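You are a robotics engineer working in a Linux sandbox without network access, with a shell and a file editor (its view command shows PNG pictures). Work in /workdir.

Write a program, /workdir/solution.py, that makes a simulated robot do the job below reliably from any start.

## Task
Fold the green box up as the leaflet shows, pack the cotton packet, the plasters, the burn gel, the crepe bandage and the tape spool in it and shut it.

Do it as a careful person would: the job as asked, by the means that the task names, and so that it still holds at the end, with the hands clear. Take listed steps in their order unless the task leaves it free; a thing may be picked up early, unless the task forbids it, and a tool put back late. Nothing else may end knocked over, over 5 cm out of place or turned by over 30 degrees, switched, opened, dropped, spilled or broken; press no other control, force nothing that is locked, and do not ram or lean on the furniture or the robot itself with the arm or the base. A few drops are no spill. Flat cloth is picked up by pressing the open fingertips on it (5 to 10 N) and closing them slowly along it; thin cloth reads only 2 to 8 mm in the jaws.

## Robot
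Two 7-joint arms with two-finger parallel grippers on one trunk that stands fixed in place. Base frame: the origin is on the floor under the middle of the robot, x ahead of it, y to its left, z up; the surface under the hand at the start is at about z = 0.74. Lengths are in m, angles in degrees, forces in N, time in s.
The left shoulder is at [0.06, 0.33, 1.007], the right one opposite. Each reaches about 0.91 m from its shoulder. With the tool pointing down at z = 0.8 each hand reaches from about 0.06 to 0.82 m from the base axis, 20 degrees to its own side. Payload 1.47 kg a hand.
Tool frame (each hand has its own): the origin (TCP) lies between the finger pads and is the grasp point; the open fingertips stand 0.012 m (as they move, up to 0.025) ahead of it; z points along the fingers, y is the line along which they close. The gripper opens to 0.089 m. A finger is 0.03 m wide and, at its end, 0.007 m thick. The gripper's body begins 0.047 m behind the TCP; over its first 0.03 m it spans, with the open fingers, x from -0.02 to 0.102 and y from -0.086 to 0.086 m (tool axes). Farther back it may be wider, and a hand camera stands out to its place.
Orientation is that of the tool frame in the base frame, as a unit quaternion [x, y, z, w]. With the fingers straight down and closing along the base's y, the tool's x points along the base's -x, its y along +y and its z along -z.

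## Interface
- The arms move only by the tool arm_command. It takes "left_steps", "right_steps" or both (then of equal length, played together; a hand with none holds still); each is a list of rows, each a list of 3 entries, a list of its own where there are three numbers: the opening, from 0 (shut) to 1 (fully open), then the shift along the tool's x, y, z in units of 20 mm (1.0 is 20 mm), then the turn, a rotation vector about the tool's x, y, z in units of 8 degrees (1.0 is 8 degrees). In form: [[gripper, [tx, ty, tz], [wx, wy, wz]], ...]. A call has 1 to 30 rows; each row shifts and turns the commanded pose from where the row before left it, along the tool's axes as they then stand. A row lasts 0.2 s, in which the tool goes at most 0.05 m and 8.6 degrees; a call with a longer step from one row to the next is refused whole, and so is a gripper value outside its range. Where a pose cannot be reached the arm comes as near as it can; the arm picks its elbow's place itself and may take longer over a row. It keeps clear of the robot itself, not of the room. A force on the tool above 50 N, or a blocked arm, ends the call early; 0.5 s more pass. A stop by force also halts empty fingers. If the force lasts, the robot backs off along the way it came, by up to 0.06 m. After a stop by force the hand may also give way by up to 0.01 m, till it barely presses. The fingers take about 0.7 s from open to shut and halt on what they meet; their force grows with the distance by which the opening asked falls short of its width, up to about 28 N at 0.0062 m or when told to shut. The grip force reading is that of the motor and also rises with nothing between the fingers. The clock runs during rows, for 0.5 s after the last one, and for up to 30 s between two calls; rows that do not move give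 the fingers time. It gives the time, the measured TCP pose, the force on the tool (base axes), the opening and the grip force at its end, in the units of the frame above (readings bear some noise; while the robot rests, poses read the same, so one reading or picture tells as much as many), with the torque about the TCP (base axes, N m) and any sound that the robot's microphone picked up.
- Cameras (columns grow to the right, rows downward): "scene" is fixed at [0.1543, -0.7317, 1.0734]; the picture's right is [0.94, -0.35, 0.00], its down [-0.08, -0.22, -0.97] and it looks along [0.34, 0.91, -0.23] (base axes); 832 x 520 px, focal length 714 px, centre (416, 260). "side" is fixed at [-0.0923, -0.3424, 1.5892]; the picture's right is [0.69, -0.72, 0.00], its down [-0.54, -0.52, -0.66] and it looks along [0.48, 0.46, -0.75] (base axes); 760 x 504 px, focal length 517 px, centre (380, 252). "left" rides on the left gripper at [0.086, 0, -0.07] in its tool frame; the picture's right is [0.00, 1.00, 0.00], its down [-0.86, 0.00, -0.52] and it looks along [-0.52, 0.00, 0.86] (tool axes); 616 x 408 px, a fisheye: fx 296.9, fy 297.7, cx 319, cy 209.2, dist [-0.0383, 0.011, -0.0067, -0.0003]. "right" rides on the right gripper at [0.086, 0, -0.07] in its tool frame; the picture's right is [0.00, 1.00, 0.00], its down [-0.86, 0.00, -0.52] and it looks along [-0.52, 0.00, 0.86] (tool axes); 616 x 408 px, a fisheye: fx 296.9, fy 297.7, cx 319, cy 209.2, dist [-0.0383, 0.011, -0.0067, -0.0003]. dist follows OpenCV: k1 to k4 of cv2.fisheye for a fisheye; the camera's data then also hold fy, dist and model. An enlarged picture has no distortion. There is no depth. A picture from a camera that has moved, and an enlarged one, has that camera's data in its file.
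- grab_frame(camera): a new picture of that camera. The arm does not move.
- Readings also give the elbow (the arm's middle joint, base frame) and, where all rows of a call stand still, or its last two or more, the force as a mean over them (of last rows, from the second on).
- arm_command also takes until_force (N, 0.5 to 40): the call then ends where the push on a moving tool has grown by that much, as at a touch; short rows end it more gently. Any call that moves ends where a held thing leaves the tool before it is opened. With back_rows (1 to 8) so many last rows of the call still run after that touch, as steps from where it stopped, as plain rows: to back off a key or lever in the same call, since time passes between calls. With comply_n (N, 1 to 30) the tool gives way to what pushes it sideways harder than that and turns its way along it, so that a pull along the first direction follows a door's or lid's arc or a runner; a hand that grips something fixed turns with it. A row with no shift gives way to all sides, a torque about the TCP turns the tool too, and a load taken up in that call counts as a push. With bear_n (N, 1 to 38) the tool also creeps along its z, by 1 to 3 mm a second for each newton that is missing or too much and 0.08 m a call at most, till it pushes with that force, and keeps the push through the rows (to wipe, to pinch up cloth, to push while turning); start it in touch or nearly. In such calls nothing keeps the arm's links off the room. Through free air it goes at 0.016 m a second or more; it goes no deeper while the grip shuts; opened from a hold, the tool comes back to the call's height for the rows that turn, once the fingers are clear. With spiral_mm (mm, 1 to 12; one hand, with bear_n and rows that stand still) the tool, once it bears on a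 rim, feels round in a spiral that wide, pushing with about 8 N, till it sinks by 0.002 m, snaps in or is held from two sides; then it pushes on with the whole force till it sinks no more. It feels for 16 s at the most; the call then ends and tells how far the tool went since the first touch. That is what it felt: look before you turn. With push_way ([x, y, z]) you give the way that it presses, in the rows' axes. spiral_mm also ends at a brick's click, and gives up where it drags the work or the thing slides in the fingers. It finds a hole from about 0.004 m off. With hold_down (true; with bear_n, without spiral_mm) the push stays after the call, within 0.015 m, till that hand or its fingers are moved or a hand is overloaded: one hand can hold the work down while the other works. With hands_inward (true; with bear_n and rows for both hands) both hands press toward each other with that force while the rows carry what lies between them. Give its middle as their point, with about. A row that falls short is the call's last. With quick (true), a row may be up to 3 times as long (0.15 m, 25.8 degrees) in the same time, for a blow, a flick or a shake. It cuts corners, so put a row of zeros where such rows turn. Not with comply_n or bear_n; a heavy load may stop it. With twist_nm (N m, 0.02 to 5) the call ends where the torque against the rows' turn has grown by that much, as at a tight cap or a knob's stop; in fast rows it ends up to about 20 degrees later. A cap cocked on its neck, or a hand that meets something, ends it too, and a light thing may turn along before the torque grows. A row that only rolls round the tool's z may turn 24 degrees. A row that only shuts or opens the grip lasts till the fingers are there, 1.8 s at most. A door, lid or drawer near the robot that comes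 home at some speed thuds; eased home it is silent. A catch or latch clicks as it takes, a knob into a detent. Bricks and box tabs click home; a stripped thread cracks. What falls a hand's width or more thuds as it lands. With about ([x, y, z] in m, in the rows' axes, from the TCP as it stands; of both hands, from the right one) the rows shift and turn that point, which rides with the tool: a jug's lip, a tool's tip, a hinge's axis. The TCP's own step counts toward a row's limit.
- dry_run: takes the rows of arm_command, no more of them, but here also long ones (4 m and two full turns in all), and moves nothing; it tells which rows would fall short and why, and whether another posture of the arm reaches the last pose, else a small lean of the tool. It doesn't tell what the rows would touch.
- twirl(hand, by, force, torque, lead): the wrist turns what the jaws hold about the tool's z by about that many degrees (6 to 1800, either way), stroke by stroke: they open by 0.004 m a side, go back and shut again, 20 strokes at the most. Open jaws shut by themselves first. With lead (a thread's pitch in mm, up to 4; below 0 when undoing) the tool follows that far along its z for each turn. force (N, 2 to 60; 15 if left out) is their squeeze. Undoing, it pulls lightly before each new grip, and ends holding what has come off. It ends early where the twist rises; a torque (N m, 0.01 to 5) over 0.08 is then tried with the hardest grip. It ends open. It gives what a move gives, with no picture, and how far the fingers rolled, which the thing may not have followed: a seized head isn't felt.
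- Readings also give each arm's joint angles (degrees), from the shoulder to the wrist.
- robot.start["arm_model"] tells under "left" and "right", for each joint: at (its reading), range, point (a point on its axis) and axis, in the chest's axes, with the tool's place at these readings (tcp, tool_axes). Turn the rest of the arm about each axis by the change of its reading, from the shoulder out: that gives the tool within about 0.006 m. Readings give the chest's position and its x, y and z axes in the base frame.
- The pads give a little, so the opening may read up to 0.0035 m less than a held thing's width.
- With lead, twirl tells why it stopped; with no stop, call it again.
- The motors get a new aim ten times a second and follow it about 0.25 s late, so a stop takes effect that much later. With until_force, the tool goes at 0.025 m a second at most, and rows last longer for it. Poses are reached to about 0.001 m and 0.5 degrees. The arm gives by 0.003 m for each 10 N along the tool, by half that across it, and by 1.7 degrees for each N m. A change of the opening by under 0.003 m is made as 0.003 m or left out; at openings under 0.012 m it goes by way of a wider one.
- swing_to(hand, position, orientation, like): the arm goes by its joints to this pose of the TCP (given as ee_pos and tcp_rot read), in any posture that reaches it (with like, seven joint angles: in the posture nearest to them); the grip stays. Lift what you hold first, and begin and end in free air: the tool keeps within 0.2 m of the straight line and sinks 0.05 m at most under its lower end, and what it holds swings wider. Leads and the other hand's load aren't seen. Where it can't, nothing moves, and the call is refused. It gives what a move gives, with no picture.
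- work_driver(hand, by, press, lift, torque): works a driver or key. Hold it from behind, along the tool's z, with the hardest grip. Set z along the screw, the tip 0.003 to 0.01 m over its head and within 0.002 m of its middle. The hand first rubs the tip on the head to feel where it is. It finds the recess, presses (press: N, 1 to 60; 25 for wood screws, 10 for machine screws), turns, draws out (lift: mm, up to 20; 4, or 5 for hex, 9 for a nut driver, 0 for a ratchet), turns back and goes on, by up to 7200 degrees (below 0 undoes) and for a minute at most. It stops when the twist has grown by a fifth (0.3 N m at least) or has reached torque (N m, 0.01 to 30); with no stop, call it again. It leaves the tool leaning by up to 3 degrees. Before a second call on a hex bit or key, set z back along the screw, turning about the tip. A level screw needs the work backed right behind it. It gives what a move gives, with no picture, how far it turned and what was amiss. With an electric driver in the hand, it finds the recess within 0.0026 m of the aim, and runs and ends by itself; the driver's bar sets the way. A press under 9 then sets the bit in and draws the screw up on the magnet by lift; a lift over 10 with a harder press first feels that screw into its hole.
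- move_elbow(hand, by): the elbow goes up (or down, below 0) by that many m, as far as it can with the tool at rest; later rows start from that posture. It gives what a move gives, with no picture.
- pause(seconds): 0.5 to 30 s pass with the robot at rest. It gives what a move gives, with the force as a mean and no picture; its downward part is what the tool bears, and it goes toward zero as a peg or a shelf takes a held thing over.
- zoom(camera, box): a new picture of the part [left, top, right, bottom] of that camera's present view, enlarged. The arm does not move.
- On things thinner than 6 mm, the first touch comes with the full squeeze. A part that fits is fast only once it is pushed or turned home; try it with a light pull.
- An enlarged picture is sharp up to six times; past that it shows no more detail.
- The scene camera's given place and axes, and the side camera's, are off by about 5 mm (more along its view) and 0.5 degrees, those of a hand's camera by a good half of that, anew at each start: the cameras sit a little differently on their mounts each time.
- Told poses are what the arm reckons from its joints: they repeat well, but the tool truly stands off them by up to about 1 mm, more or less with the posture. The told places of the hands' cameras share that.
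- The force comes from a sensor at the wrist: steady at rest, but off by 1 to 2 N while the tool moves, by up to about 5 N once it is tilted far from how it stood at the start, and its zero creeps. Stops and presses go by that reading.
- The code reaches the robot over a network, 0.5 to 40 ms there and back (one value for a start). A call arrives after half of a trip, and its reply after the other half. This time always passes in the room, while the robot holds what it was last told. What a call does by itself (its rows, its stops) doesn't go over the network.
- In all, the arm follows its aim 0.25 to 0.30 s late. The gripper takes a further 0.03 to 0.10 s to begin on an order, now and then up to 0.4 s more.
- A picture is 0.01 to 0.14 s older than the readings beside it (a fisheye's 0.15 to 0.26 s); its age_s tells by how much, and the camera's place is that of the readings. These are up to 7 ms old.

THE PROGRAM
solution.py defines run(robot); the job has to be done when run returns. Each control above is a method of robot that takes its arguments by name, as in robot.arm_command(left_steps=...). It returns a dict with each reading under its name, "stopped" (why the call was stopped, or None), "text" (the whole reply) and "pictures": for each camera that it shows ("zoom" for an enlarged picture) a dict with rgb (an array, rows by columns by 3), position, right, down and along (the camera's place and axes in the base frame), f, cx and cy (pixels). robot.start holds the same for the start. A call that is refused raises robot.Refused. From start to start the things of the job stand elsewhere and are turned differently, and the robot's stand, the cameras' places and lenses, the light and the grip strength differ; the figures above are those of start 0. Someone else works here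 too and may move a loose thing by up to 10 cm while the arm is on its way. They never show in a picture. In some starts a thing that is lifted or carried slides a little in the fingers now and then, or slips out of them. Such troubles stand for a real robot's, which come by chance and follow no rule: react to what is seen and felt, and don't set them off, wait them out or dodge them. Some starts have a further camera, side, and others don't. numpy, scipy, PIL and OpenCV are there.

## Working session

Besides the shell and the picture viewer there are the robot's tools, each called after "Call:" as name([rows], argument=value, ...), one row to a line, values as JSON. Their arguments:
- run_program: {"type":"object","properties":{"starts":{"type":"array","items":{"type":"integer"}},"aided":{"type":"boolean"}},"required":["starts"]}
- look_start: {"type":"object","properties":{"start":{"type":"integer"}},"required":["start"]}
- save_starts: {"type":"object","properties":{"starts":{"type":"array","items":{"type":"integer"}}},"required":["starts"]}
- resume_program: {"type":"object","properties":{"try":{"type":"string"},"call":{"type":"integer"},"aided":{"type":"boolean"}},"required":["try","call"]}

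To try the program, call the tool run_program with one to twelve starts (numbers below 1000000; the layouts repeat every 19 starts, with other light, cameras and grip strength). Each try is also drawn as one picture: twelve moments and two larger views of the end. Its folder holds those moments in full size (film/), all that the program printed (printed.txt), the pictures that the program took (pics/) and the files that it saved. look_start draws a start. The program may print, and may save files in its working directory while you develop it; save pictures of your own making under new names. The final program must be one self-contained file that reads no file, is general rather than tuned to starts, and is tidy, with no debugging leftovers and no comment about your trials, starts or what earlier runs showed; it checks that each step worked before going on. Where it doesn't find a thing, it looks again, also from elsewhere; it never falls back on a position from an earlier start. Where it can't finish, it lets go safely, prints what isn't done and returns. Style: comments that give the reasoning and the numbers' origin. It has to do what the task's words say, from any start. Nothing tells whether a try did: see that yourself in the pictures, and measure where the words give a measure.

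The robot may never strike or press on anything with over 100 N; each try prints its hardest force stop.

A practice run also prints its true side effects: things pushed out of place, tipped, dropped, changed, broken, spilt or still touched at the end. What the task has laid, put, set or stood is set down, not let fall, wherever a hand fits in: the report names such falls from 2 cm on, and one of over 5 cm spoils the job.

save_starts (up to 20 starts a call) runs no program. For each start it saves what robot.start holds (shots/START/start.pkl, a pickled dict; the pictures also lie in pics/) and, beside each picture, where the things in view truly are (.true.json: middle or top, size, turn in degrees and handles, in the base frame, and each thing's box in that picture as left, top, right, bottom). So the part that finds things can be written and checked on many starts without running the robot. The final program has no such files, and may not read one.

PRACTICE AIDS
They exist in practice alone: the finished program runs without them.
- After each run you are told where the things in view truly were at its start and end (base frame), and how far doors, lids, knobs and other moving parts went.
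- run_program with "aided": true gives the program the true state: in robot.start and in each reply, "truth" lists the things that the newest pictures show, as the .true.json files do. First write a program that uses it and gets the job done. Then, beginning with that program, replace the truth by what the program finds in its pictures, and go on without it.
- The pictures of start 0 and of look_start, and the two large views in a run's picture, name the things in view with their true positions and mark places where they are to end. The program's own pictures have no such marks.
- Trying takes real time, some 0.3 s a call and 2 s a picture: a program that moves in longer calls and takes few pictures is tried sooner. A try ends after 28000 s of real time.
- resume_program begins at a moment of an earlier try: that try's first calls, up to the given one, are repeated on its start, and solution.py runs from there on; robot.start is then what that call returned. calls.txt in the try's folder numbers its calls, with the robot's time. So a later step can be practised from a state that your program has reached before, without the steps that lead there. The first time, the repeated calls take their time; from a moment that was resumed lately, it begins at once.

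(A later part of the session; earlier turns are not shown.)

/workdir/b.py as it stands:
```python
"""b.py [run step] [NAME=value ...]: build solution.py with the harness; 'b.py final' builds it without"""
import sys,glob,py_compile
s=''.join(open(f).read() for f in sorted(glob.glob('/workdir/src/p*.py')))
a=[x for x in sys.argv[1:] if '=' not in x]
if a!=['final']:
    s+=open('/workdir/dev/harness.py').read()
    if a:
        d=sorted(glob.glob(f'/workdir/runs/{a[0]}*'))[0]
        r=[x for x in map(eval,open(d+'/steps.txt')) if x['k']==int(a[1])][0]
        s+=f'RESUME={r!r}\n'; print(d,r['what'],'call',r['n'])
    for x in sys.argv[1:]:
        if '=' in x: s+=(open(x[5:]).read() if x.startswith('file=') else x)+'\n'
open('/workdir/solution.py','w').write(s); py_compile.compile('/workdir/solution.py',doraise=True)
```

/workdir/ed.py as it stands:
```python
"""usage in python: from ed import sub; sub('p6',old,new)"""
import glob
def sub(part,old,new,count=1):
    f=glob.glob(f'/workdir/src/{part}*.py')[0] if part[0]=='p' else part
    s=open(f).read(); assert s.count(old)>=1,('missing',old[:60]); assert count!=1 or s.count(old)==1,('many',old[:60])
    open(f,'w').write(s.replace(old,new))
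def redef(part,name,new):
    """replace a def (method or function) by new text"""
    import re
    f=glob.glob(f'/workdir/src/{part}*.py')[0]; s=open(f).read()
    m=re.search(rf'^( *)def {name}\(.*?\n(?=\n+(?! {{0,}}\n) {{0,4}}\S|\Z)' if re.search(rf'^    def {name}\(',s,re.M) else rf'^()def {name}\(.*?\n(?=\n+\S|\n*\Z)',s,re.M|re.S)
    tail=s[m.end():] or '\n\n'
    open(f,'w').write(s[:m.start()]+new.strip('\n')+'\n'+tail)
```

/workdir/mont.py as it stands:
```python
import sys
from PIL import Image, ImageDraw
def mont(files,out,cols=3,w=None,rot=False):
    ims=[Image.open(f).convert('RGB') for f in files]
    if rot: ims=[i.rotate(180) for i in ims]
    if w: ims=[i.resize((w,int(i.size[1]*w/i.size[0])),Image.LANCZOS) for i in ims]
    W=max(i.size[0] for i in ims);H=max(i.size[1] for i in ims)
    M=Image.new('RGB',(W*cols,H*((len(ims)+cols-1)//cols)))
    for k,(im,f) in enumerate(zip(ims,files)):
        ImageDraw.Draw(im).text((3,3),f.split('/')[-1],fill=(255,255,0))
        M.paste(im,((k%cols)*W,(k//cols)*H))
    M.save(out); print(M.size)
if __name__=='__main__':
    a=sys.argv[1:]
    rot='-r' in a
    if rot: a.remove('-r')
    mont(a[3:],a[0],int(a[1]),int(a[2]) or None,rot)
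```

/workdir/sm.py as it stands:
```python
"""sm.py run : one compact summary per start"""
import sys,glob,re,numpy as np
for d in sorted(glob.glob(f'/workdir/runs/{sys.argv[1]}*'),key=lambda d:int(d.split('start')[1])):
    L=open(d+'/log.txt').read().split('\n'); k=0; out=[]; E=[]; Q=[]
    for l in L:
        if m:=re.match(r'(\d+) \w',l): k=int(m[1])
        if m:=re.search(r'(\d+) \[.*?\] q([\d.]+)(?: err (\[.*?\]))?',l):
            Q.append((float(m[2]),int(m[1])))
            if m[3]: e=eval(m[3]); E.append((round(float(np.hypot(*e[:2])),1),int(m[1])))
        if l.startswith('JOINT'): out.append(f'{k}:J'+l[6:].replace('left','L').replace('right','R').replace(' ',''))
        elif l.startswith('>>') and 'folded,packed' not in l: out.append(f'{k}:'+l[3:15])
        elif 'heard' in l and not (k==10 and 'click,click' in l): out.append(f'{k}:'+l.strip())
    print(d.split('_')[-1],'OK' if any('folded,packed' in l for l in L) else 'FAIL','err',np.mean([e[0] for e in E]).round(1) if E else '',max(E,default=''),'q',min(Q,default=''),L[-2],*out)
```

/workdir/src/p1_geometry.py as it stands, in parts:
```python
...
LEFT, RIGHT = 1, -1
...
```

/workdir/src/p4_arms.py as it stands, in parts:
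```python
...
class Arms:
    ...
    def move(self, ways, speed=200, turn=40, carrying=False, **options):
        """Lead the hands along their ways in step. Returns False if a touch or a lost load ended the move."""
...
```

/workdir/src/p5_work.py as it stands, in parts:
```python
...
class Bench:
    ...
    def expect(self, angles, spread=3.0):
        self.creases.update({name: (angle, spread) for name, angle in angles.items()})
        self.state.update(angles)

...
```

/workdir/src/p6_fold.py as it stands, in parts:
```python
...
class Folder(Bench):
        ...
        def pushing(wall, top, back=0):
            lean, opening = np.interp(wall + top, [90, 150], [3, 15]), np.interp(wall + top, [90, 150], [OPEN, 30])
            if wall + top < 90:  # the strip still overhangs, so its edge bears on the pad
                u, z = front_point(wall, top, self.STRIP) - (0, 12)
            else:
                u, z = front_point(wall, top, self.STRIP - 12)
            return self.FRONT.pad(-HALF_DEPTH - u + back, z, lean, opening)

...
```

```bash
cd /workdir; cp -r src dev/src_bak_112; python3 sm.py 112; python3 mont.py /tmp/a.png 3 560 runs/112_start2[02]/s*.jpg runs/112_start27/s*.jpg; cat src/p6_fold.py
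```

```text
start19 OK err 1.0 (2.4, 492) q (0.81, 164) end 571 real 812
start20 OK err 1.1 (3.3, 576) q (0.77, 176) end 621 real 870 9:Not right ye 24:Trouble with
start21 OK err 0.7 (1.7, 493) q (0.8, 166) end 571 real 811
start22 OK err 1.2 (2.8, 545) q (0.76, 175) end 624 real 878 9:Not right ye 19:Trouble with
start23 OK err 1.2 (2.5, 565) q (0.79, 163) end 585 real 826 11:Not right ye
start24 OK err 1.2 (2.7, 374) q (0.77, 166) end 604 real 874 9:Not right ye 9:Not right ye
start25 OK err 1.0 (2.1, 293) q (0.8, 162) end 571 real 832
start27 OK err 0.9 (2.3, 346) q (0.82, 190) end 604 real 870 8:Not right ye
(1680, 360)
# ---------------------------------------------------------------------------------------------------------------
# Folding. A crease keeps about two thirds of what it is bent beyond 11 degrees, so a wall that is to stand
# upright by itself is bent to about 160 degrees and held there for a while. The pads grip the card too well to
# slide on it, so every fingertip follows the arc of the spot that it touches.

# Places (x, y, yaw) to which the box is brought so that both arms reach the panels that come next.
PLACE = ("x", "y", "yaw")
FOR_SIDES, FOR_FRONT, FOR_BACK, FOR_PACKING = (400, 205, -14), (435, 175, -7), (265, 195, -2), (390, 155, 0)


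class Crease:
    """Poses for the pad of an open hand's outer finger, in the upright plane across a crease."""

    def __init__(self, point, bearing, yaw):
        self.point, self.out, self.yaw = np.array(point), heading(bearing), yaw
        self.outer = np.sign(tool_axes(yaw)[:2, 1] @ self.out)

    def pad(self, out, z, lean=3, opening=OPEN):
        return pose(*(self.point + self.out * out), z, self.yaw, lean * self.out, opening, (0, self.outer * opening / 2, 0))


def front_point(wall, top, distance):
    """(u, z) of the point that far beyond the front wall's upper crease, with its two creases at these angles."""
    return np.array([-HALF_DEPTH, CARD / 2]) + (WALL * heading(wall) + distance * heading(wall + top)) * (-1, 1)


def tipped_point(u, z, angle):
    """(u, z) of a point of the tray when the tray is tipped up about the back wall's crease."""
    return np.array([HALF_DEPTH, CARD / 2]) + about_z(-angle)[:2, :2] @ (u - HALF_DEPTH, z - CARD / 2)


def far_pad(u, z, lean, opening, v=0):
    """The left hand with its jaws along u, leaning toward the robot, and the tip of its far pad at (u, z)."""
    return pose(u, v, z, 270, (-lean, 0), opening, (0, opening / 2, 0))


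class Folder(Bench):
    def insist(self, what, step, *arguments, tries=8):
        """Repeat a step, which returns whether its result is right, till it is."""
        for _ in range(tries):
            try:
                if step != self.bring and not self.is_in_place():
                    self.bring(self.place)
                if step(*arguments):
                    return
                print(f"Not right yet: {what}.")
            except Mishap as mishap:
                print(f"Trouble with {what}: {mishap}")
                self.withdraw()
        raise GiveUp(f"{what} failed")

    def withdraw(self):
        """Release whatever the jaws pinch, lift both hands straight up, and set the arms' postures anew."""
        loose = {hand: shifted(self.here(hand), opening=min(self.arms.width(hand) + 12, OPEN)) for hand in HANDS}
        height = max(self.safe_height() + 50, 220)  # a swing may sink by 50 mm
        for hand, start in loose.items():
            with suppress(Mishap):
                self.move(hand, start)
        for hand in sorted(HANDS, key=lambda each: -loose[each][2]):  # the hand that holds the card down goes last
            with suppress(Mishap):
                self.move(hand, shifted(loose[hand], z=max(height - loose[hand][2], 0)), speed=100)
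        for hand in sorted(HANDS, key=lambda each: -each * loose[each][1]):
            self.arms.swing(hand, overview(440, 290, -30, height, AHEAD)[hand])

    def check(self, doubts=()):
        """Lift both hands off the card and look at what it does by itself."""
        self.travel({hand: self.aim(hand) for hand in HANDS})
        self.look(doubts)

    def bring(self, place, lower=False):
        """Move the box to a place, by its right side once that stands."""
        self.place = place
        return self.slide_box(lower) if self.state["right side"] > 80 else self.drag_blank()

    def take_along(self, hands):
        """Move the hands that have hold of the box so that the box comes to its place."""
        held, ways = {hand: self.aim(hand) for hand in hands}, {hand: [] for hand in hands}
        for between in blend([self.state[key] for key in PLACE], self.place, 4):
            self.state.update(zip(PLACE, between))
            for hand in hands:
                ways[hand].append(self.to_base(held[hand]))
        self.arms.move(ways, speed=80, turn=15, carrying=True)

    def drag_blank(self):
        """The fingertips grip the card better than the table does, and two hands far apart can turn it as well."""
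        contacts = {LEFT: pose(160, 50, CARD, OUTWARD), RIGHT: pose(-20, -120 if self.state["right side"] < 5 else -20, CARD, -AHEAD)}
        self.approach({hand: shifted(contact, z=12) for hand, contact in contacts.items()}, anywhere=True)
        for hand, contact in contacts.items():
            self.hold(hand, contact, 8)
        self.take_along(HANDS)
        for hand in HANDS:
            self.let_go(hand)
        self.check()
        return self.is_in_place(0.6)

    def slide_box(self, lower=False):
        """Slide the box to its place by its standing right side; with lower, turn a tipped tray back onto its floor."""
        def grip(angle, opening=0):
            """To keep its camera off the lid, the hand leans 15 degrees less than a tipped tray, or turns round."""
            if self.state["lid"] > 15:
                return pose(-25, -HALF_WIDTH, 32, 0, opening=opening)
            u, z = tipped_point(0, 32, angle)
            return pose(u, -HALF_WIDTH, z, -AHEAD, (angle - 15 * self.state["tipped"], 0), opening)

        tip = self.state["back wall"] * self.state["tipped"]
        self.approach({LEFT: watching(LEFT), RIGHT: grip(tip, 32)}, anywhere=True)
        self.move(RIGHT, grip(tip))
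        self.take_along([RIGHT])
        if lower and tip:
            self.move(RIGHT, [grip(a) for a in np.linspace(tip, 0, 5)[1:]], speed=60, turn=20, carrying=True)
            self.state["tipped"] = 0
            self.expect({"back wall": 39})
            self.expect({"lid": 0}, 1)
        self.move(RIGHT, shifted(self.aim(RIGHT), opening=32))
        self.check()
        return self.is_in_place(0.5)

    def lift_edge(self, hand, crease, length, angle, push):
        """Raise a flat panel by friction: a pad presses its cut edge toward the crease and rises with it.

        No fingertip gets under card that lies flat. Returns the radius at which the pad is aimed in the end.
        """
        for _ in range(4):
            radius, reached = length - 6, 0
            self.move(hand, [crease.pad(length + 8, 12), crease.pad(length + 8, -1.5), crease.pad(radius, -1.5),
                             crease.pad(radius, 3)], speed=40)
            for step in (np.degrees(3 / length), *np.linspace(0, angle, 5)[1:]):
                pressed = self.force(hand) @ (*(crease.out * cosd(reached)), sind(reached))
                if pressed < 2 and reached > 5:
                    break
                radius, reached = max(length - 24, radius - np.clip(0.6 * (push - pressed), -2, 5)), step
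                sag = np.clip(self.aim(hand)[2] - self.here(hand)[2], 0, 5)
                self.move(hand, crease.pad(radius * cosd(step), radius * sind(step) + sag), speed=40)
            if self.force(hand)[:2] @ crease.out > 2 and reached == angle:
                return radius
            self.move(hand, [crease.pad(*(length + 8) * heading(reached)), crease.pad(length + 8, 0.6 * length * sind(reached)),
                             crease.pad(length + 8, 8)], speed=100)
        raise Mishap("the card's edge slips off the pad")

    def loosen(self, hand, crease, length, angle, push):
        """Lift a panel and let it down again: its edge then stays about a fingertip's height off the table."""
        radius = self.lift_edge(hand, crease, length, angle, push)
        way = [crease.pad(*r * heading(share * angle)) for share, r in ((0.75, radius + 6), (0.5, length - 2), (0.3, length + 3))]
        self.move(hand, [*way, crease.pad(length + 7, 8)], speed=40)

    def bend_up(self, name, hand, crease, length, contact, lift, bend, seconds):
        """Fold a panel up from the table to the angle bend, while the other hand presses at contact."""
        self.approach({hand: crease.pad(length + 8, 15), -hand: shifted(contact, z=17)})
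        self.hold(-hand, contact, 27)
        if self.state[name] < 15:
            self.loosen(hand, crease, length, lift, 10)
        # From 120 degrees on, a side's ears wedge on the flat card and must be given time to yield.
        angles = [a for a in (*range(10, 120, 15), *range(120, 180, 3)) if a < bend] + [bend]
        # While the panel is still flat its edge would lock on the pad, so the tip only works inward as it rises.
        arc = [crease.pad(*(np.interp(a, [10, 45], [0.91, 0.78]) * length * heading(a) + (0, CARD / 2)),
                          np.interp(a, [0, 30], [25, 30]), np.interp(a, [50, 110], [OPEN, 30])) for a in angles]
        self.expect({name: 0.65 * (bend - 15)}, 5)
        self.move(hand, [crease.pad(length + 5, 5, 25), *arc], speed=60)
        self.arms.pause(seconds)
        self.move(hand, [crease.pad(-20, length - 8, 30, 30), crease.pad(20, length + 11, 20, 30)], speed=80)
        self.let_go(-hand)

    def raise_side(self, hand):
        name, ears = f"{SIDE[hand]} side", [f"{SIDE[hand]} {end} ear" for end in ("front", "back")]
        contact = pose(0, -55 if hand == LEFT else 35, CARD, -hand * OUTWARD, (0, -hand * 21))
        self.bend_up(name, hand, Crease((0, hand * HALF_WIDTH), hand * 90, hand * AHEAD), SIDE_WALL, contact, 42, 163, 10)
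        self.expect(dict.fromkeys(ears, -35), 5)  # bending a side so far splays its ears outward
        self.check([{name: a, **dict.fromkeys(ears, e)} for a in range(0, 121, 10) for e in (0, -35)])
        return 80 < self.state[name] < 110

    def swing_ear(self, hand, end, contact, force):
        """Sweep an ear inward with the shut fingers, 46 mm from its upright crease; end is -1 in front, 1 behind."""
        def beside(angle):
            along, behind = heading(angle) * (end, -hand), heading(angle)[::-1] * (end, hand)
            tips = np.array([end * EAR_HINGE, hand * (HALF_WIDTH + 1.2)]) + 46 * along + 16.5 * behind
            return pose(*tips, 10, hand * AHEAD, 8 * behind)  # 16.5 mm is the radius of the shut fingers

        name = f"{SIDE[hand]} {'back' if end > 0 else 'front'} ear"
        self.approach({hand: beside(-60), -hand: shifted(contact, z=17)})
        self.hold(-hand, contact, force)
        self.move(hand, [beside(a) for a in np.linspace(-45, 168, 15)], speed=80)
        self.arms.pause(1)
        self.move(hand, [beside(a) for a in np.linspace(150, 80, 4)], speed=100)
        self.let_go(-hand)
        self.expect({name: 89}, 4)
        if end < 0:
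            self.expect({f"{SIDE[hand]} side": 86}, 4)
        self.check([{name: a} for a in range(-45, 76, 15)])
        return self.state[name] > 70

    def fold_front_ear(self, hand):
        return self.swing_ear(hand, -1, pose(30, -hand * 33, CARD, -hand * OUTWARD, (5, -hand * 20)), 20)

    def fold_back_ear(self, hand):
        if hand == LEFT:
            return self.swing_ear(hand, 1, pose(160, -70, CARD, -AHEAD, (0, -15)), 27)
        return self.swing_ear(hand, 1, pose(215, 45, CARD, OUTWARD, (0, 21)), 27)

    def square_sides(self):
        """Folding the ears has pushed the sides outward, which lifts the ears into the inner wall's way."""
        def beside(v):
            return {hand: pose(0, hand * (v + 15), 30, 90 + 180 * hand, (0, 4 * hand), OPEN) for hand in HANDS}

        self.approach(beside(HALF_WIDTH + 19))
        self.move_both(beside(HALF_WIDTH), speed=30)
        self.move_both(beside(HALF_WIDTH + 14))
        self.expect({"left side": 91, "right side": 91}, 4)
        self.check()
        return all(87 < self.state[f"{SIDE[hand]} side"] < 100 for hand in HANDS)

    FLOOR_HOLD = pose(55, -25, CARD, -90, (22, -10))  # the right hand, leaning away from the front wall
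    FRONT, STRIP = Crease((-HALF_DEPTH, 0), 180, 270), WALL_TOP + INNER_WALL
    FRONT_DOUBTS = [{"front wall": a, "wall top": b} for a in range(0, 91, 10) for b in range(0, 111, 12)]

    def front_edge(self):
        return front_point(self.state["front wall"], self.state["wall top"], self.STRIP)

    def lift_front(self):
        """Curl the front strip up by its edge, so far that the edge stays a finger's length over the table."""
        length = WALL + self.STRIP

        def at_edge(wall, top, back=0):
            u, z = front_point(wall, top, self.STRIP - 2.5)
            return self.FRONT.pad(-HALF_DEPTH - u - 4 + back, z - 2)  # 4 mm deep keeps the pad pressing

        self.approach({LEFT: self.FRONT.pad(length + 7, 15), RIGHT: shifted(self.FLOOR_HOLD, z=17)})
        self.hold(RIGHT, self.FLOOR_HOLD, 27)
        self.loosen(LEFT, self.FRONT, length, 32, 10)
        self.lift_edge(LEFT, self.FRONT, length, 26, 8)
        self.expect({"front wall": 17, "wall top": 22}, 6)
        self.move(LEFT, [at_edge(*w) for w in ((16, 42), (22, 55), (36, 52))], speed=40)
        self.arms.pause(2)
        self.move(LEFT, [at_edge(22, 40, 4), at_edge(17, 25, 18)], speed=80)
        self.let_go(RIGHT)
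        self.check(self.FRONT_DOUBTS)
        return self.front_edge()[1] > 35

    def crease_front(self):
        """Push the strip near its edge: the front wall rises till it meets the ears, then the rest folds over."""
        def pushing(wall, top, back=0):
            lean, opening = np.interp(wall + top, [90, 150], [3, 15]), np.interp(wall + top, [90, 150], [OPEN, 30])
            if wall + top < 90:  # the strip still overhangs, so its edge bears on the pad
                u, z = front_point(wall, top, self.STRIP) - (0, 12)
            else:
                u, z = front_point(wall, top, self.STRIP - 12)
            return self.FRONT.pad(-HALF_DEPTH - u + back, z, lean, opening)

        wall, top = self.state["front wall"], self.state["wall top"]
        self.approach({LEFT: pushing(wall, top, 14), RIGHT: shifted(self.FLOOR_HOLD, z=17)})
        self.hold(RIGHT, self.FLOOR_HOLD, 27)
        wall, top = self.state["front wall"], self.state["wall top"] + 10  # under load the upper creases give by 10
        self.expect({"front wall": 50, "wall top": 40}, 6)
        self.move(LEFT, [*(pushing(a, top) for a in np.linspace(wall + 5, 91, 8)),
                         *(pushing(91, b) for b in np.linspace(top, 80, 6)[1:])], speed=50, turn=20)
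        self.arms.pause(4)
        self.move(LEFT, [pushing(80, 68), pushing(65, 55), pushing(50, 40, 4), pushing(50, 40, 16)], speed=80)
        self.let_go(RIGHT)
        self.check(self.FRONT_DOUBTS)
        return self.state["front wall"] > 38 and self.state["wall top"] > 28

    def roll_front(self):
        """Roll the inner wall over the ears, pinch it flat against the front wall and press its tabs home."""
        def rolling(wall, bend, radius=42):
            """The far fingertip on the inner wall, with the two upper creases bent by that much together."""
            lean = np.interp(wall + bend, [90, 146, 166, 201, 221, 243], [10, 25, 25, 14, 4, -6])
            top = np.interp(bend, [0, 77, 102, 146], [0, 67, 72, 98])  # the first crease's share
            u, z = front_point(wall, top, WALL_TOP) + about_z(-wall - bend)[:2, :2] @ (-radius, -CARD / 2)
            if wall + bend + lean < 180:  # the back of the tip touches, 7 mm nearer to the edge than its pad
                return pose(u - 7 * cosd(wall + bend), 0, z + 7 * sind(wall + bend), 270, (-lean, 0), 64, (0, 32 + 7, 0))
            span, rise = (u + CARD / 2, z) - front_point(wall, 0, 0)  # the near finger stays just outside the front wall
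            return far_pad(u, z, lean, max(span / cosd(lean), span * cosd(lean) + rise * sind(lean)) + 3)

        def at_rest():
            return self.state["front wall"], self.state["wall top"] + self.state["inner wall"]

        self.approach({LEFT: shifted(rolling(*at_rest(), 39), u=-14, z=4), RIGHT: shifted(self.FLOOR_HOLD, z=17)})
        self.hold(RIGHT, self.FLOOR_HOLD, 27)
        wall, bend = at_rest()
        raised = min(bend + 16, max(bend, 105))  # bent farther before the wall stands, its edge would meet the floor
        self.move(LEFT, [*(rolling(*w) for w in np.linspace((wall, bend, 39), (91, raised, 42), 7)),
                         *(rolling(91, b) for b in np.arange(158, raised + 4, -9.4)[::-1])], speed=40, turn=20)

        # Pinched low down, the tabs are driven over the floor to their slots; pinched higher, they jam on it.
        z = min(self.here(LEFT)[2], 18)
        for u, lean in ((-68, 6), (-71, 3), (-73, 0)):
            self.move(LEFT, pose(u, 0, z, 270, (lean, 0)), speed=25, turn=15)
        flat = self.arms.width(LEFT) < 13  # three layers of card; a jammed wall reads 16 or more

        # The inner finger keeps the wall pressed flat while the jaws open, and drags it down into the slots.
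        u, _, z = self.here(LEFT)[:3] + (0.1 * self.force(LEFT)[0], 0, 0)
        for du, dz, opening in ((-6, -4, 0), (-7.5, -6, 14), (-7.5, -9, 14), (0, -7, 26)):
            self.move(LEFT, pose(u + du, 0, z + dz, 270, opening=opening), speed=15)
        self.move(LEFT, pose(u, 0, 66, 270, opening=26))
        if flat:
            self.move(LEFT, [pose(u, 0, 66, 270), pose(u, 0, 62, 270)])
            self.move(LEFT, pose(u + 2, 0, WALL - 8, 270), speed=30)  # 11 mm under the wall's top makes about 27 N
        self.let_go(LEFT)
        self.let_go(RIGHT)
        self.expect({"front wall": 90, "wall top": 92, "inner wall": 87})
        self.expect({"left side": 91, "right side": 91}, 1)
        self.check([{"front wall": 51, "wall top": a, "inner wall": b} for a, b in ((40, 0), (45, 15), (55, 35), (55, 60))])
        return flat and self.state["front wall"] > 82

    def tip_tray(self):
        """Fold the back crease by tipping the tray up, so that lid and wings still lie flat for their turn."""
        def against(angle, depth):
            u, z = tipped_point(-HALF_DEPTH - CARD / 2 + depth, 33, angle)
            return pose(u, -45, z, -AHEAD, (-4, -min(15, angle / 4)), OPEN, (15, 0, 0))

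        contact = pose(215, 45, CARD, OUTWARD, (0, 21))
        self.approach({LEFT: shifted(contact, z=17), RIGHT: against(0, -10)})
        self.hold(LEFT, contact, 27)
        self.move(RIGHT, against(0, 4), speed=60)
        self.move(RIGHT, [against(a, np.interp(a, [50, 89], [4, 2])) for a in np.linspace(0, 89, 10)], speed=60)
        self.arms.pause(8)
        self.move(RIGHT, [against(*w) for w in ((80, 2), (70, 1), (60, 0), (52, -2), (52, -25))], speed=60)
        self.let_go(LEFT)
        self.state["tipped"] = 1
        self.expect({"back wall": 42})
        self.check([{"back wall": a} for a in range(0, 61, 6)])
        return self.state["back wall"] > 30

    def raise_wing(self, hand):
        name = f"{SIDE[hand]} wing"
        contact = pose(215, -65 if hand == LEFT else 45, CARD, -hand * OUTWARD, (0, -hand * 21))
        self.bend_up(name, hand, Crease((215, hand * WING_HINGE), hand * 90, hand * AHEAD), WING, contact, 48, 154, 10)
        self.check([{name: a} for a in range(0, 121, 10)])
        return 87 < self.state[name] < 105  # a wing that leans outward would land on the side wall

    def raise_flap(self):
        """Only to about 55 degrees: its spring against the inner wall is all that will keep the lid shut."""
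        contact = pose(195, -38, CARD, -OUTWARD, (-5, -20))
        self.bend_up("flap", LEFT, Crease((FLAP_HINGE, 38), 0, 270), FLAP, contact, 48, 105, 1)
        self.check([{"flap": a} for a in range(0, 91, 10)])
        return self.state["flap"] > 42

    def plan(self):
        """The leaflet's steps up to where the lid goes down, each as (what, method, arguments)."""
        return [
            ("bringing the blank into reach", self.bring, FOR_SIDES),
            *((f"raising the {SIDE[hand]} side", self.raise_side, hand) for hand in HANDS),
            ("bringing the front into reach", self.bring, FOR_FRONT),
            *((f"folding in the {SIDE[hand]} front ear", self.fold_front_ear, hand) for hand in (RIGHT, LEFT)),
            ("squaring the sides", self.square_sides),
            ("lifting the front strip", self.lift_front),
            ("creasing the front wall", self.crease_front),
            ("locking the inner wall", self.roll_front),
            ("bringing the back into reach", self.bring, FOR_BACK),
            *((f"folding in the {SIDE[hand]} back ear", self.fold_back_ear, hand) for hand in HANDS),
            ("folding the back wall", self.tip_tray),
            *((f"raising the {SIDE[hand]} wing", self.raise_wing, hand) for hand in HANDS),
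            ("creasing the flap", self.raise_flap),
            ("setting the tray down", self.bring, FOR_PACKING, True),
        ]
```

View /tmp/a.png

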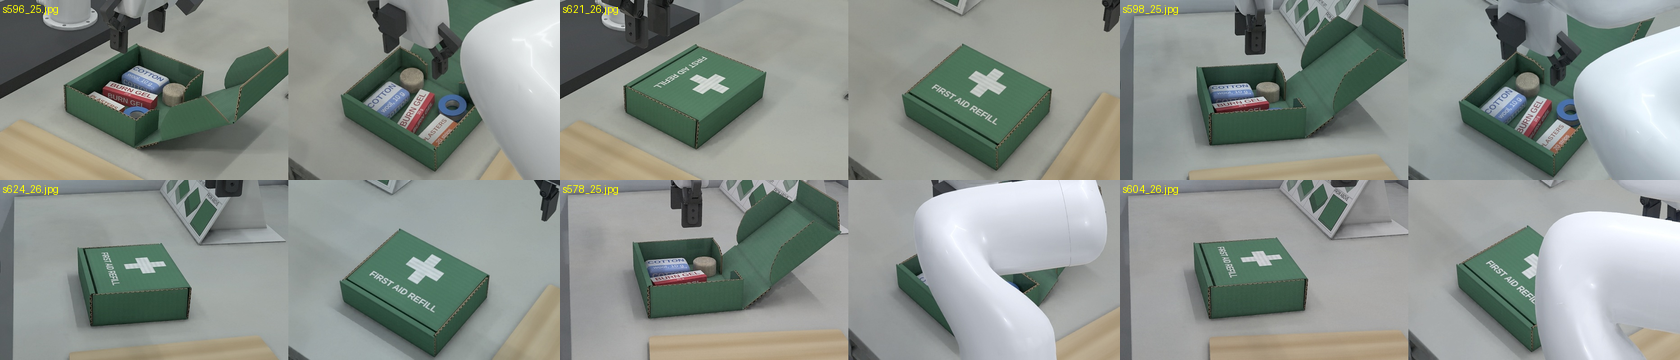

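```bash
cd /workdir; for s in 19 20 21 22 23 24 25 27; do echo "== $s"; awk '/^8 /{p=1} /^11 /{p=0} p' runs/112_start$s/log.txt | sed 's/\[[-0-9,]*\] q/q/; s/err \[[^]]*\]//; s/  look [0-9]* //; s/ing the .*//; s/heard.*//' | tr '\n' '|' | tr -s ' '; echo; done
```

```text
== 19
8 lift|q0.84 |q0.81 FW=14(14) WT=22(22) RFE=93(89)|9 creas|q0.81 |q0.92 FW=46(50) WT=43(38)|10 lock|q0.91 | |q0.98 FW=91(90) WT=92(94) IW=87(85) RFE=89(90)|
== 20
8 lift|q0.85 |q0.78 FW=15(15) WT=22(20)|9 creas|q0.77 |q0.89 |>> Not right yet: creas|q0.77 |q0.88 FW=50(50) WT=39(38)|10 lock|q0.91 | |q0.97 FW=89(90) WT=92(94) IW=87(86)|
== 21
8 lift|q0.84 |q0.81 FW=15(15) WT=22(22) RFE=93(88)|9 creas|q0.80 |q0.90 FW=47(50) WT=43(38)|10 lock|q0.91 | |q0.99 FW=90(90) WT=92(94) IW=87(86)|
== 22
8 lift|q0.85 LBE=-35 RFE=90(89)|q0.76 FW=18(17) WT=17(16) LS=93(91)|9 creas|q0.76 |q0.91 WT=11(15)|>> Not right yet: creas|q0.79 |q0.89 FW=51(50) WT=39(39)|10 lock|q0.89 | |q0.97 FW=88(90) WT=92(94) IW=87(85)|
== 23
8 lift|q0.85 |q0.79 FW=15(15) WT=22(20)|9 creas|q0.80 |q0.90 FW=49(49) WT=40(37)|10 lock|q0.93 | |q0.98 FW=89(90) WT=92(94) IW=87(86)|
== 24
8 lift|q0.84 |q0.79 FW=17(16) WT=18(18)|9 creas|q0.77 |q0.92 |>> Not right yet: creas|q0.79 |q0.92 |>> Not right yet: creas|q0.79 |q0.91 FW=51(50) WT=39(39)|10 lock|q0.92 | |q0.98 FW=89(90) WT=92(94) IW=87(86) RFE=89(90)|
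== 25
8 lift|q0.85 |q0.80 FW=15(15) WT=20(20)|9 creas|q0.80 |q0.90 FW=49(50) WT=41(38)|10 lock|q0.93 | |q0.99 FW=88(90) WT=92(94) IW=87(86)|
== 27
8 lift|q0.85 RS=94(92)|q0.86 |>> Not right yet: lift|q0.86 |q0.82 FW=23(23) WT=10(11)|9 creas|q0.82 |q0.90 FW=48(50) WT=42(38)|10 lock|q0.92 | |q1.00 FW=89(90) WT=92(94) IW=87(86)|
```

```bash
cd /workdir; sed -n '1,200p' src/p2_vision.py
```

```text
# ---------------------------------------------------------------------------------------------------------------
# Seeing the box: its model is fitted to the outline of the green in the hand cameras' pictures.

# How far a hand camera may sit off its told place (along its axes) and be turned (about them), as told.
MOUNT_SPREAD = (3.0, 3.0, 4.0, 0.4, 0.4, 0.4)
MOUNTS = {(hand, k): spread for hand in HANDS for k, spread in enumerate(MOUNT_SPREAD)}


def sample(image, pixels):
    """The image at a grid of pixel positions; zero outside it."""
    return cv2.remap(image, np.clip(pixels, -9, 9999).astype(np.float32), None, cv2.INTER_LINEAR)


class View:
    """A hand camera's picture, with what is green in it and what the hands hide."""

    def __init__(self, hand, picture, hand_poses, grey=None):
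        self.hand = hand
        self.eye = np.asarray(picture["position"]) * 1000
        self.axes = np.array([picture["right"], picture["down"], picture["along"]])
        self.centre = np.array([picture["cx"], picture["cy"]]) - 0.5
        self.focal = np.array([picture["f"], picture["fy"]])
        self.distortion = picture["dist"]
        self.clear = 1 - self.hidden(picture["rgb"].shape[:2], hand_poses).astype(np.float32)

        # Most pale pixels show the grey table, which gives the colour cast and the exposure: it becomes 1, 1, 1.
        rgb = cv2.GaussianBlur(picture["rgb"].astype(np.float32), (0, 0), 0.8)
        pale = rgb[(rgb.min(2) > 0.7 * rgb.max(2)) & (rgb.min(2) > 50)]
        self.grey = grey if grey is not None else np.median(pale, axis=0) if len(pale) else np.float32(128)
        self.rgb = rgb / self.grey

        # The card has about 0.4 of its green in red and 0.65 in blue, in light and shade alike.
        red, green, blue = self.rgb.transpose(2, 0, 1)
        self.excess = np.maximum(np.minimum(green - red, 2 * (green - blue)), 0)
        self.green = self.excess / (green + 0.06)
        card, other = self.green > 0.2, (self.green < 0.1) & (green > 0.25)
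        self.vote = (card.astype(np.float32) - other) * self.clear

    def bent(self, angle):
        """The fisheye's radius, in focal lengths, for a ray that far off its axis (radians)."""
        return angle * np.polyval([*self.distortion[::-1], 1], np.minimum(angle, 1.4) ** 2)

    def hidden(self, shape, hand_poses, step=4, margin=3):
        """The pixels whose rays meet a hand, with a margin for the camera's unknown mounting error."""
        flat = (np.mgrid[step / 2:shape[0]:step, step / 2:shape[1]:step][::-1].transpose(1, 2, 0) - self.centre) / self.focal
        radius = np.linalg.norm(flat, axis=2, keepdims=True) + 1e-9
        angles = np.linspace(0, 1.6, 80)
        angle = np.interp(radius, self.bent(angles), angles)
        rays = np.dstack([flat / radius * np.sin(angle), np.cos(angle)]) @ self.axes
        hit = np.zeros(rays.shape[:2], bool)
        for hand, pose in hand_poses.items():
            axes, blocks = tool_axes(*pose[3:6]), hand_blocks(pose[6])
            eye, along = (self.eye - pose[:3]) @ axes, rays @ axes + 1e-9
            for low, high in blocks[:CAMERA_BLOCK] if hand == self.hand else blocks:
                a, b = (low - margin - eye) / along, (high + margin - eye) / along
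                hit |= np.maximum(a, b).min(2) > np.maximum(np.minimum(a, b).max(2), 0)
        return cv2.resize(hit.astype(np.float32), shape[::-1]) > 0

    def project(self, points, state):
        mount = np.array([state[self.hand, k] for k in range(6)])
        local = ((points - self.eye) @ self.axes.T - mount[:3]) @ rotation(mount[3:])
        radius = np.linalg.norm(local[..., :2], axis=-1, keepdims=True) + 1e-9
        return self.centre + self.focal * local[..., :2] / radius * self.bent(np.arctan2(radius, local[..., 2:]))

    def outlines(self, state):
        """The panels' outlines in the picture, one after another in one array."""
        return self.project(np.vstack(list(faces(state, self.eye).values())), state)

    def cover(self, outlines):
        """The pixels that the box covers; the seams between its faces are closed."""
        mask = np.zeros(self.clear.shape, np.uint8)
        for outline in np.split(outlines, PANEL_ENDS[:-1]):
            cv2.fillPoly(mask, [np.round(outline * 8).astype(np.int32)], 1, shift=3)
        return cv2.morphologyEx(mask, cv2.MORPH_CLOSE, np.ones((5, 5), np.uint8)).astype(np.float32)


PANEL_ENDS = np.cumsum([len(outline) for outline in OUTLINES.values()])
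NEXT_POINT = np.concatenate([np.roll(part, -1) for part in np.split(np.arange(PANEL_ENDS[-1]), PANEL_ENDS[:-1])])


def edge_middles(outlines):
    return (outlines + outlines[NEXT_POINT]) / 2


def match_edges(view, state, reach):
    """Look up to reach pixels across the model's silhouette for the place where the green ends.

    Returns the pieces of outline that are in plain view, their normals, the places found, and which were found.
    """
    outlines = view.outlines(state)
    cover, middles, along = view.cover(outlines), edge_middles(outlines), outlines[NEXT_POINT] - outlines
    normals = along[:, ::-1] * (1, -1) / (np.linalg.norm(along, axis=1, keepdims=True) + 1e-9)

    def across(image, offsets):
        return sample(image, middles[:, None] + normals[:, None] * np.asarray(offsets, float)[:, None])

    # Of a panel that is seen edge-on, the brown cut edge shows rather than a face, so keep away from it.
    clear = view.clear.copy()
    for (name, (axes, origin)), outline in zip(panel_frames(state).items(), np.split(outlines, PANEL_ENDS[:-1])):
        sight = axes[:, :2] @ OUTLINES[name].mean(0) + origin - view.eye
        if abs(sight @ axes[:, 2]) < 0.12 * np.linalg.norm(sight):
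            cv2.polylines(clear, [np.round(outline).astype(np.int32)], True, 0, 5)

    behind, ahead = across(cover, [-2, 2]).T
    normals *= np.sign(behind - ahead)[:, None]
    in_view = (np.abs(behind - ahead) > 0.7) & (across(clear, [-5, 0, 5]).min(1) > 0.99)
    in_view &= across(view.rgb[..., 1].copy(), [4])[:, 0] > 0.12  # black is outside the lens's circle

    offsets = np.arange(-reach, reach + 0.1, 0.25)
    fall = across(view.excess, offsets - 1) - across(view.excess, offsets + 1)
    fall *= (across(view.green, offsets - 2) > 0.2) & (across(view.green, offsets + 3) < 0.15)
    fall *= across(clear, offsets + 2) * np.exp(-(offsets / reach) ** 2 / 2)
    near_peak = np.abs(offsets - offsets[fall.argmax(1), None]) < 2
    weight = np.maximum(fall - 0.7 * fall.max(1, keepdims=True), 0) * near_peak
    places = middles + normals * (weight @ offsets / (weight.sum(1) + 1e-9))[:, None]
    return np.flatnonzero(in_view), normals[in_view], places[in_view], fall.max(1)[in_view] > 0.01


def fit(views, state, spreads, reaches=(16, 12, 8, 6, 5, 5)):
    """Adjust the entries named in spreads (each with its expected error) till the outlines agree.

    Gauss-Newton with Cauchy weights, so that a panel that stands otherwise than thought does not drag the rest.
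    Returns the new state and the share of the visible silhouette that lies within two pixels of a green edge.
    """
    keys, scale = list(spreads), np.array(list(spreads.values()))
    start, change = np.array([state[key] for key in keys], float), np.zeros(len(spreads))

    def changed(by):
        return {**state, **dict(zip(keys, start + by * scale))}

    def misses(by):
        return np.concatenate([((edge_middles(view.outlines(changed(by)))[pieces] - places) * normals).sum(1)
                               for view, (pieces, normals, places, _) in zip(views, matches)])

    for reach in reaches:
        matches = [match_edges(view, changed(change), reach) for view in views]
        found = np.concatenate([match[3] for match in matches])
        if found.sum() < 30:
            return state, 0.0
        miss = misses(change)
        slopes = np.array([(misses(change + 0.001 * unit) - miss) / 0.001 for unit in np.eye(len(keys))])
        step = np.zeros(len(keys))
        for _ in range(5):
            weighted = slopes * found / (1 + ((miss + step @ slopes) / (reach / 6)) ** 2)
            step = -np.linalg.solve(weighted @ slopes.T + np.eye(len(keys)), weighted @ miss + change)
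        change = change + step
    return changed(change), float(np.mean(found & (np.abs(misses(change)) < 2)))


def table_grid(xs, ys, z):
    """Points of a level plane, x along the columns and y along the rows."""
    x, y = np.meshgrid(xs, ys)
    return np.dstack([x, y, np.full(x.shape, z)])


def search_place(views, state, turns, cell=4.0):
    """The place and yaw, anywhere in reach, at which the model's silhouette covers most green and least else.

    Picture and silhouette are both laid out on the table's plane, where moving the box only shifts the pattern.
    That is exact for the flat blank and near enough for a standing one, which gains by a second round.
    """
    span = np.arange(-360, 361, cell)
    xs, ys = np.arange(150, 701, cell), np.arange(-300, 501, cell)
    field = table_grid(np.arange(xs[0] + span[0], xs[-1] + span[-1] + 1, cell),
                       np.arange(ys[0] + span[0], ys[-1] + span[-1] + 1, cell), state["table"])
    scores = np.zeros((len(turns), len(ys), len(xs)))
    for view in views:
        pattern = np.zeros((len(span), len(span)), np.float32)
        for face in faces(state, view.eye).values():
            rays = face - view.eye
            shadow = view.eye[:2] + rays[:, :2] * (state["table"] - view.eye[2]) / np.minimum(rays[:, 2:], -1)
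            cv2.fillPoly(pattern, [np.round((shadow - (state["x"], state["y"]) - span[0]) / cell).astype(np.int32)], 1)
        votes = sample(view.vote, view.project(field, state))
        for score, turn in zip(scores, turns):
            turned = cv2.warpAffine(pattern, cv2.getRotationMatrix2D((len(span) // 2,) * 2, -turn, 1), pattern.shape)
            score += cv2.matchTemplate(votes, turned, cv2.TM_CCORR)
    turn, row, column = np.unravel_index(scores.argmax(), scores.shape)
    return {**state, "x": xs[column], "y": ys[row], "yaw": state["yaw"] + turns[turn]}


def search_angles(views, state, others):
    """The state, or one of the other guesses at some creases' angles if its silhouette matches clearly better."""
    guesses = [state, *({**state, **other} for other in others)]
    scores = np.array([sum((view.cover(view.outlines(guess)) * view.vote).sum() for view in views) for guess in guesses])
    scores[0] += 150  # pixels: a thin line along an edge is no evidence
    return guesses[scores.argmax()]
```

```bash
cd /workdir; cat st.sh; for s in 24 22 19; do echo == $s; ./st.sh 112_start$s 9 40 | grep -v -E " R \[" | cut -c1-130; done
```

```text
#!/bin/bash
# st.sh run step [lines]: the moves of one step
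d=$(ls -d /workdir/runs/$1* | head -1); awk -v k=$2 '/^[0-9]+ /{on=($1==k)} on' $d/moves.txt | sed 's/ J\[[^]]*\]//g; s/^\(#[0-9]*\) [0-9.]* /\1 /' | cut -c1-200 | head -${3:-100}
== 24
9 creasing the front wall #162 t232
  look 166 [443,176,-8] q0.77 err [-0.2,0.7,0.1]
#172 L [-16,-0.4,65.3] F [-0.4,-1,0.2] g30.0/0.0 other [-0.8,-0.9,26.3] 
#174 L [-82.7,0.5,90.5] F [-0.4,-0.3,0.3] g88.9/0.0 other [-0.4,-0.4,25.6] 
  look 179 [444,177,-8] q0.92 err [-0.2,0.2,0.3]
>> Not right yet: creasing the front wall.
  look 183 [444,177,-8] q0.79 err [0.3,0.6,0.1]
#189 L [-15.9,-0.4,65.2] F [-0.4,-0.4,0] g30.0/0.2 other [0,-0.4,25.8] 
#191 L [-82.8,-0.5,91.1] F [-0.4,-0.1,-0.1] g88.9/0.0 other [0.2,-0.6,25.8] 
  look 196 [445,178,-8] q0.92 err [-0.8,0.1,0.3]
>> Not right yet: creasing the front wall.
  look 200 [446,179,-8] q0.79 err [-0.1,0.6,0.1]
#206 L [-14.9,0.2,66.6] F [-1.4,0.3,4.6] g30.4/0.6 other [-1.2,-1.2,25.8] FW=90 WT=68 IW=14 
#208 L [-81.9,-0.1,89.4] F [0.1,0.2,-0.4] g88.9/0.1 other [-1,-0.7,25.6] FW=50 WT=39 IW=2 
  look 213 [447,180,-8] q0.91 err [-0.2,0.8,0.1] FW=51(50) WT=39(39)
== 22
9 creasing the front wall #175 t244
  look 179 [443,177,-8] q0.76 err [0,1,-0.4]
#185 L [-15.5,-0.5,65.2] F [-0.2,-0.2,0.1] g30.0/0.0 other [-1.6,-2,26.6] 
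#187 L [-82.1,-0.1,90.1] F [0.2,0.1,0.3] g88.8/0.2 other [-1.4,-1.4,26.4] 
  look 192 [445,177,-8] q0.91 err [0.5,-0.1,-0.1] WT=11(15)
>> Not right yet: creasing the front wall.
  look 196 [445,179,-8] q0.79 err [0.5,1,-0.3]
#202 L [-15.7,0.4,67.4] F [-0.9,0.5,3.3] g30.5/0.0 other [-0.7,-0.7,26.3] FW=90 WT=70 IW=12 box [446,179,0,-8] 
#204 L [-82.9,0.7,90.5] F [-0.2,-0.2,0] g88.8/0.0 other [-0.6,-0.3,25.7] FW=50 WT=39 IW=2 
  look 209 [446,179,-8] q0.89 err [0,0.8,-0.2] FW=51(50) WT=39(39)
== 19
9 creasing the front wall #164 t225
  look 168 [442,178,-7] q0.81 err [0.9,-0.5,0.5]
#174 L [-15.4,-0.3,67.3] F [-0.6,1.1,4.6] g30.0/0.1 other [-1.2,-1,26.7] FW=90 WT=67 IW=14 
#176 L [-82.4,0.4,90.8] F [0.1,-0.3,0.5] g88.9/0.0 other [-0.8,-0.5,26.1] FW=50 WT=38 IW=2 
  look 181 [443,179,-7] q0.92 err [1.2,-0.6,0.6] FW=46(50) WT=43(38)
```

```bash
cd /workdir; python3 - <<'E'
from ed import *
sub('p6','''        wall, top = self.state["front wall"], self.state["wall top"] + 10  # under load the upper creases give by 10
        self.expect({"front wall": 50, "wall top": 40}, 6)
        self.move(LEFT, [*(pushing(a, top) for a in np.linspace(wall + 5, 91, 8)),
                         *(pushing(91, b) for b in np.linspace(top, 80, 6)[1:])], speed=50, turn=20)''','''        wall, top = self.state["front wall"], self.state["wall top"]
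        loaded = top + 10  # the upper creases give by that much before the wall rises
        self.expect({"front wall": 50, "wall top": 40}, 6)
        self.move(LEFT, [pushing(wall, top, 1), *(pushing(a, loaded) for a in np.linspace(wall + 5, 91, 8)),
                         *(pushing(91, b) for b in np.linspace(loaded, 80, 6)[1:])], speed=50, turn=20)''')
E
./st.sh 112_start27 8 40 | grep -v -E " R \[" | cut -c1-110 | sed 's/other \[[^]]*\]//; s/g88[^ ]*//' | head -24; python3 b.py 112_start24 9 STOP_AFTER=10
```

```text
8 lifting the front strip #131 t196
  look 135 [438,176,-7] q0.85 err [0.1,-0.3,0.1] RS=94(92)
#141 L [-141.9,0.8,3.8] F [-5.5,-0.1,0]   
#142 L [-141.1,1.9,4] F [-9.4,0.6,0.1]   box [440,178,0,-7] 
#143 L [-139.4,1.9,17] F [-9.7,0.8,0.6] g89.2/0.2  FW=3 WT=5 IW=5 
#144 L [-135.6,2,30.5] F [-8.6,1.5,1.8] g89.2/0.0  FW=7 WT=9 IW=8 
#145 L [-130,1.9,43.5] F [-8.5,1.4,2.1] g89.2/0.0  FW=11 WT=12 IW=12 
#146 L [-121.5,1.9,56] F [-7.3,1.4,2.2] g89.2/0.7  FW=14 WT=17 
#147 L [-151.3,0.6,10.1] F [-0.1,-0.1,0.3]   FW=0 WT=1 IW=-1 
#148 L [-140.6,0.6,3.4] F [-5,-0.2,0.4]   
#149 L [-140.2,0.6,5] F [-6.4,-1.4,0]   
#150 L [-139.1,1.3,14.1] F [-7.5,-0.7,0.4] g89.2/0.2  WT=6 IW=3 
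#151 L [-136.2,1.5,24.9] F [-7.5,0.9,0.9] g89.2/0.1  FW=5 WT=9 IW=6 
#152 L [-132,1.4,37.1] F [-6.8,-0.6,0.9] g89.2/0.5  FW=9 WT=12 IW=8 
#153 L [-127,1.6,46.8] F [-7.6,-1.2,1.8] g89.2/0.2  FW=12 WT=15 IW=11 box [442,178,0,-8] 
#154 L [-73.6,1.2,88.7] F [-0.3,0,0.4]   FW=0 WT=4 IW=-2 
#156 L [-138.7,0.7,55] F [-0.5,-0.2,0.4]   
  look 161 [442,178,-8] q0.86 err [-0.1,-0.2,0.4]
>> Not right yet: lifting the front strip.
  look 165 [442,178,-8] q0.86 err [0.2,-0.2,0.4]
#170 L [-141.4,0.3,3.4] F [-6.4,-0.3,0.6]   box [444,179,0,-8] 
#171 L [-140.6,1.3,4.5] F [-8.4,0.2,0.2] g89.2/0.6  
#172 L [-138.3,1.2,17.5] F [-7.8,1.5,0.9] g89.2/0.6  WT=12 IW=4 
#173 L [-133.8,1.1,30.1] F [-8.1,1.4,1.8] g89.2/0.2  FW=4 WT=18 IW=9 
/workdir/runs/112_start24 creasing the front wall call 162
```

Call:
resume_program(try="runs/112_start24", call=162, aided=true)

```text
start 24: the program ran to its end; ended at 292 s after 44 calls; force stops 0; side effects: none; picture: runs/113_start24/film.png
truly, at the start (base frame, m): green box middle [0.42, 0.165, 0.741], turned -105.0 degrees; cotton packet middle [0.515, -0.048, 0.761], turned -73.0 degrees; green box inside top [0.421, 0.164, 0.743], turned -105.0 degrees; plasters middle [0.447, -0.15, 0.759], turned -87.0 degrees; burn gel middle [0.333, -0.119, 0.76], turned -77.0 degrees; crepe bandage middle [0.529, -0.143, 0.761], turned -81.0 degrees; tape spool middle [0.418, -0.055, 0.758], turned -81.0 degrees; green box left side middle [0.451, 0.284, 0.741], turned to -0.0 degrees (shut 90.0, open 0.0); green box front wall middle [0.32, 0.191, 0.741], turned to -0.0 degrees (shut 90.0, open 0.0); green box left front ear middle [0.352, 0.31, 0.741], turned to -0.0 degrees (shut 90.0, open 0.0); green box wall top middle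 [0.291, 0.199, 0.741], turned to -0.0 degrees (shut 90.0, open 0.0); green box back wall middle [0.52, 0.138, 0.741], turned to 0.0 degrees (shut 90.0, open 0.0); green box left back ear middle [0.55, 0.257, 0.741], turned to 0.0 degrees (shut 90.0, open 0.0); green box inner wall middle [0.263, 0.206, 0.741], turned to -0.0 degrees (shut 90.0, open 0.0); green box right side middle [0.388, 0.045, 0.741], turned to -0.0 degrees (shut 90.0, open 0.0); goods board middle [0.43, -0.104, 0.744], turned -81.0 degrees
truly, at the end (base frame, m): green box middle [0.446, 0.178, 0.742], turned -98.0 degrees; cotton packet middle [0.514, -0.048, 0.761], turned -73.0 degrees; green box inside top [0.447, 0.177, 0.743], turned -98.0 degrees; plasters middle [0.447, -0.15, 0.759], turned -87.0 degrees; burn gel middle [0.333, -0.119, 0.76], turned -77.0 degrees; crepe bandage middle [0.529, -0.143, 0.761], turned -81.0 degrees; tape spool middle [0.417, -0.055, 0.758], turned -81.0 degrees; green box wall top middle [0.373, 0.188, 0.794], turned to 93.7 degrees (shut 90.0, open 0.0); green box inner wall middle [0.377, 0.187, 0.768], turned to 85.5 degrees (shut 90.0, open 0.0); green box front wall middle [0.37, 0.188, 0.768], turned to 89.5 degrees (shut 90.0, open 0.0); green box right front ear middle [0.364, 0.122, 0.767], turned to 89.6 degrees (shut 90.0, open 0.0); green box left front ear middle [0.382, 0.254, 0.767], turned to 89.6 degrees (shut 90.0, open 0.0); green box back wall middle [0.548, 0.164, 0.742], turned to 0.0 degrees (shut 90.0, open 0.0); green box right back ear middle [0.526, 0.052, 0.768], turned to -37.7 degrees (shut 90.0, open 0.0); green box right side middle [0.433, 0.083, 0.768], turned to 91.4 degrees (shut 90.0, open 0.0); green box left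 side middle [0.459, 0.273, 0.768], turned to 91.4 degrees (shut 90.0, open 0.0)
truly, parts that move: green box left side turns from 90 (shut) to 0 (open) degrees: -0 at the start, -0 to 157.8 on the way, 91.4 at the end; green box front wall turns from 90 (shut) to 0 (open) degrees: -0 at the start, -0 to 90.6 on the way, 89.5 at the end; green box left front ear turns from 90 (shut) to 0 (open) degrees: -0 at the start, -68.4 to 162.5 on the way, 89.6 at the end; green box wall top turns from 90 (shut) to 0 (open) degrees: -0 at the start, -0 to 97.8 on the way, 93.7 at the end; green box back wall turns from 90 (shut) to 0 (open) degrees: 0 at the start, 0 to 0.1 on the way, 0 at the end; green box left back ear turns from 90 (shut) to 0 (open) degrees: 0 at the start, -68.3 to 0 on the way, -37.8 at the end; green box inner wall turns from 90 (shut) to 0 (open) degrees: -0 at the start, -0.6 to 110.7 on the way, 85.5 at the end; green box right side turns from 90 (shut) to 0 (open) degrees: -0 at the start, -0 to 157.6 on the way, 91.4 at the end
```

```bash
cd /workdir; cat runs/113*/log.txt
```

```text
9 creasing the front wall #162 t232
  look 166 [443,176,-8] q0.80 err [-0.3,0.8,0] FW=17(16) WT=18(18) LS=93(92) LFE=89(88) LBE=-36 RS=92(92) RFE=92(89) RBE=-35(-38)
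  look 179 [444,177,-8] q0.90 err [-0.4,0.5,0.1] FW=51(50) WT=38(38)
10 locking the inner wall #179 t256
  look 183 [444,177,-8] q0.91 err [-0.5,0.9,0.1]
   heard 200 click,click
  look 206 [446,178,-8] q0.99 err [-0.2,0.1,0.2] FW=89(90) WT=92(94) IW=87(86) RBE=-40(-38)
end 206 real 66
```

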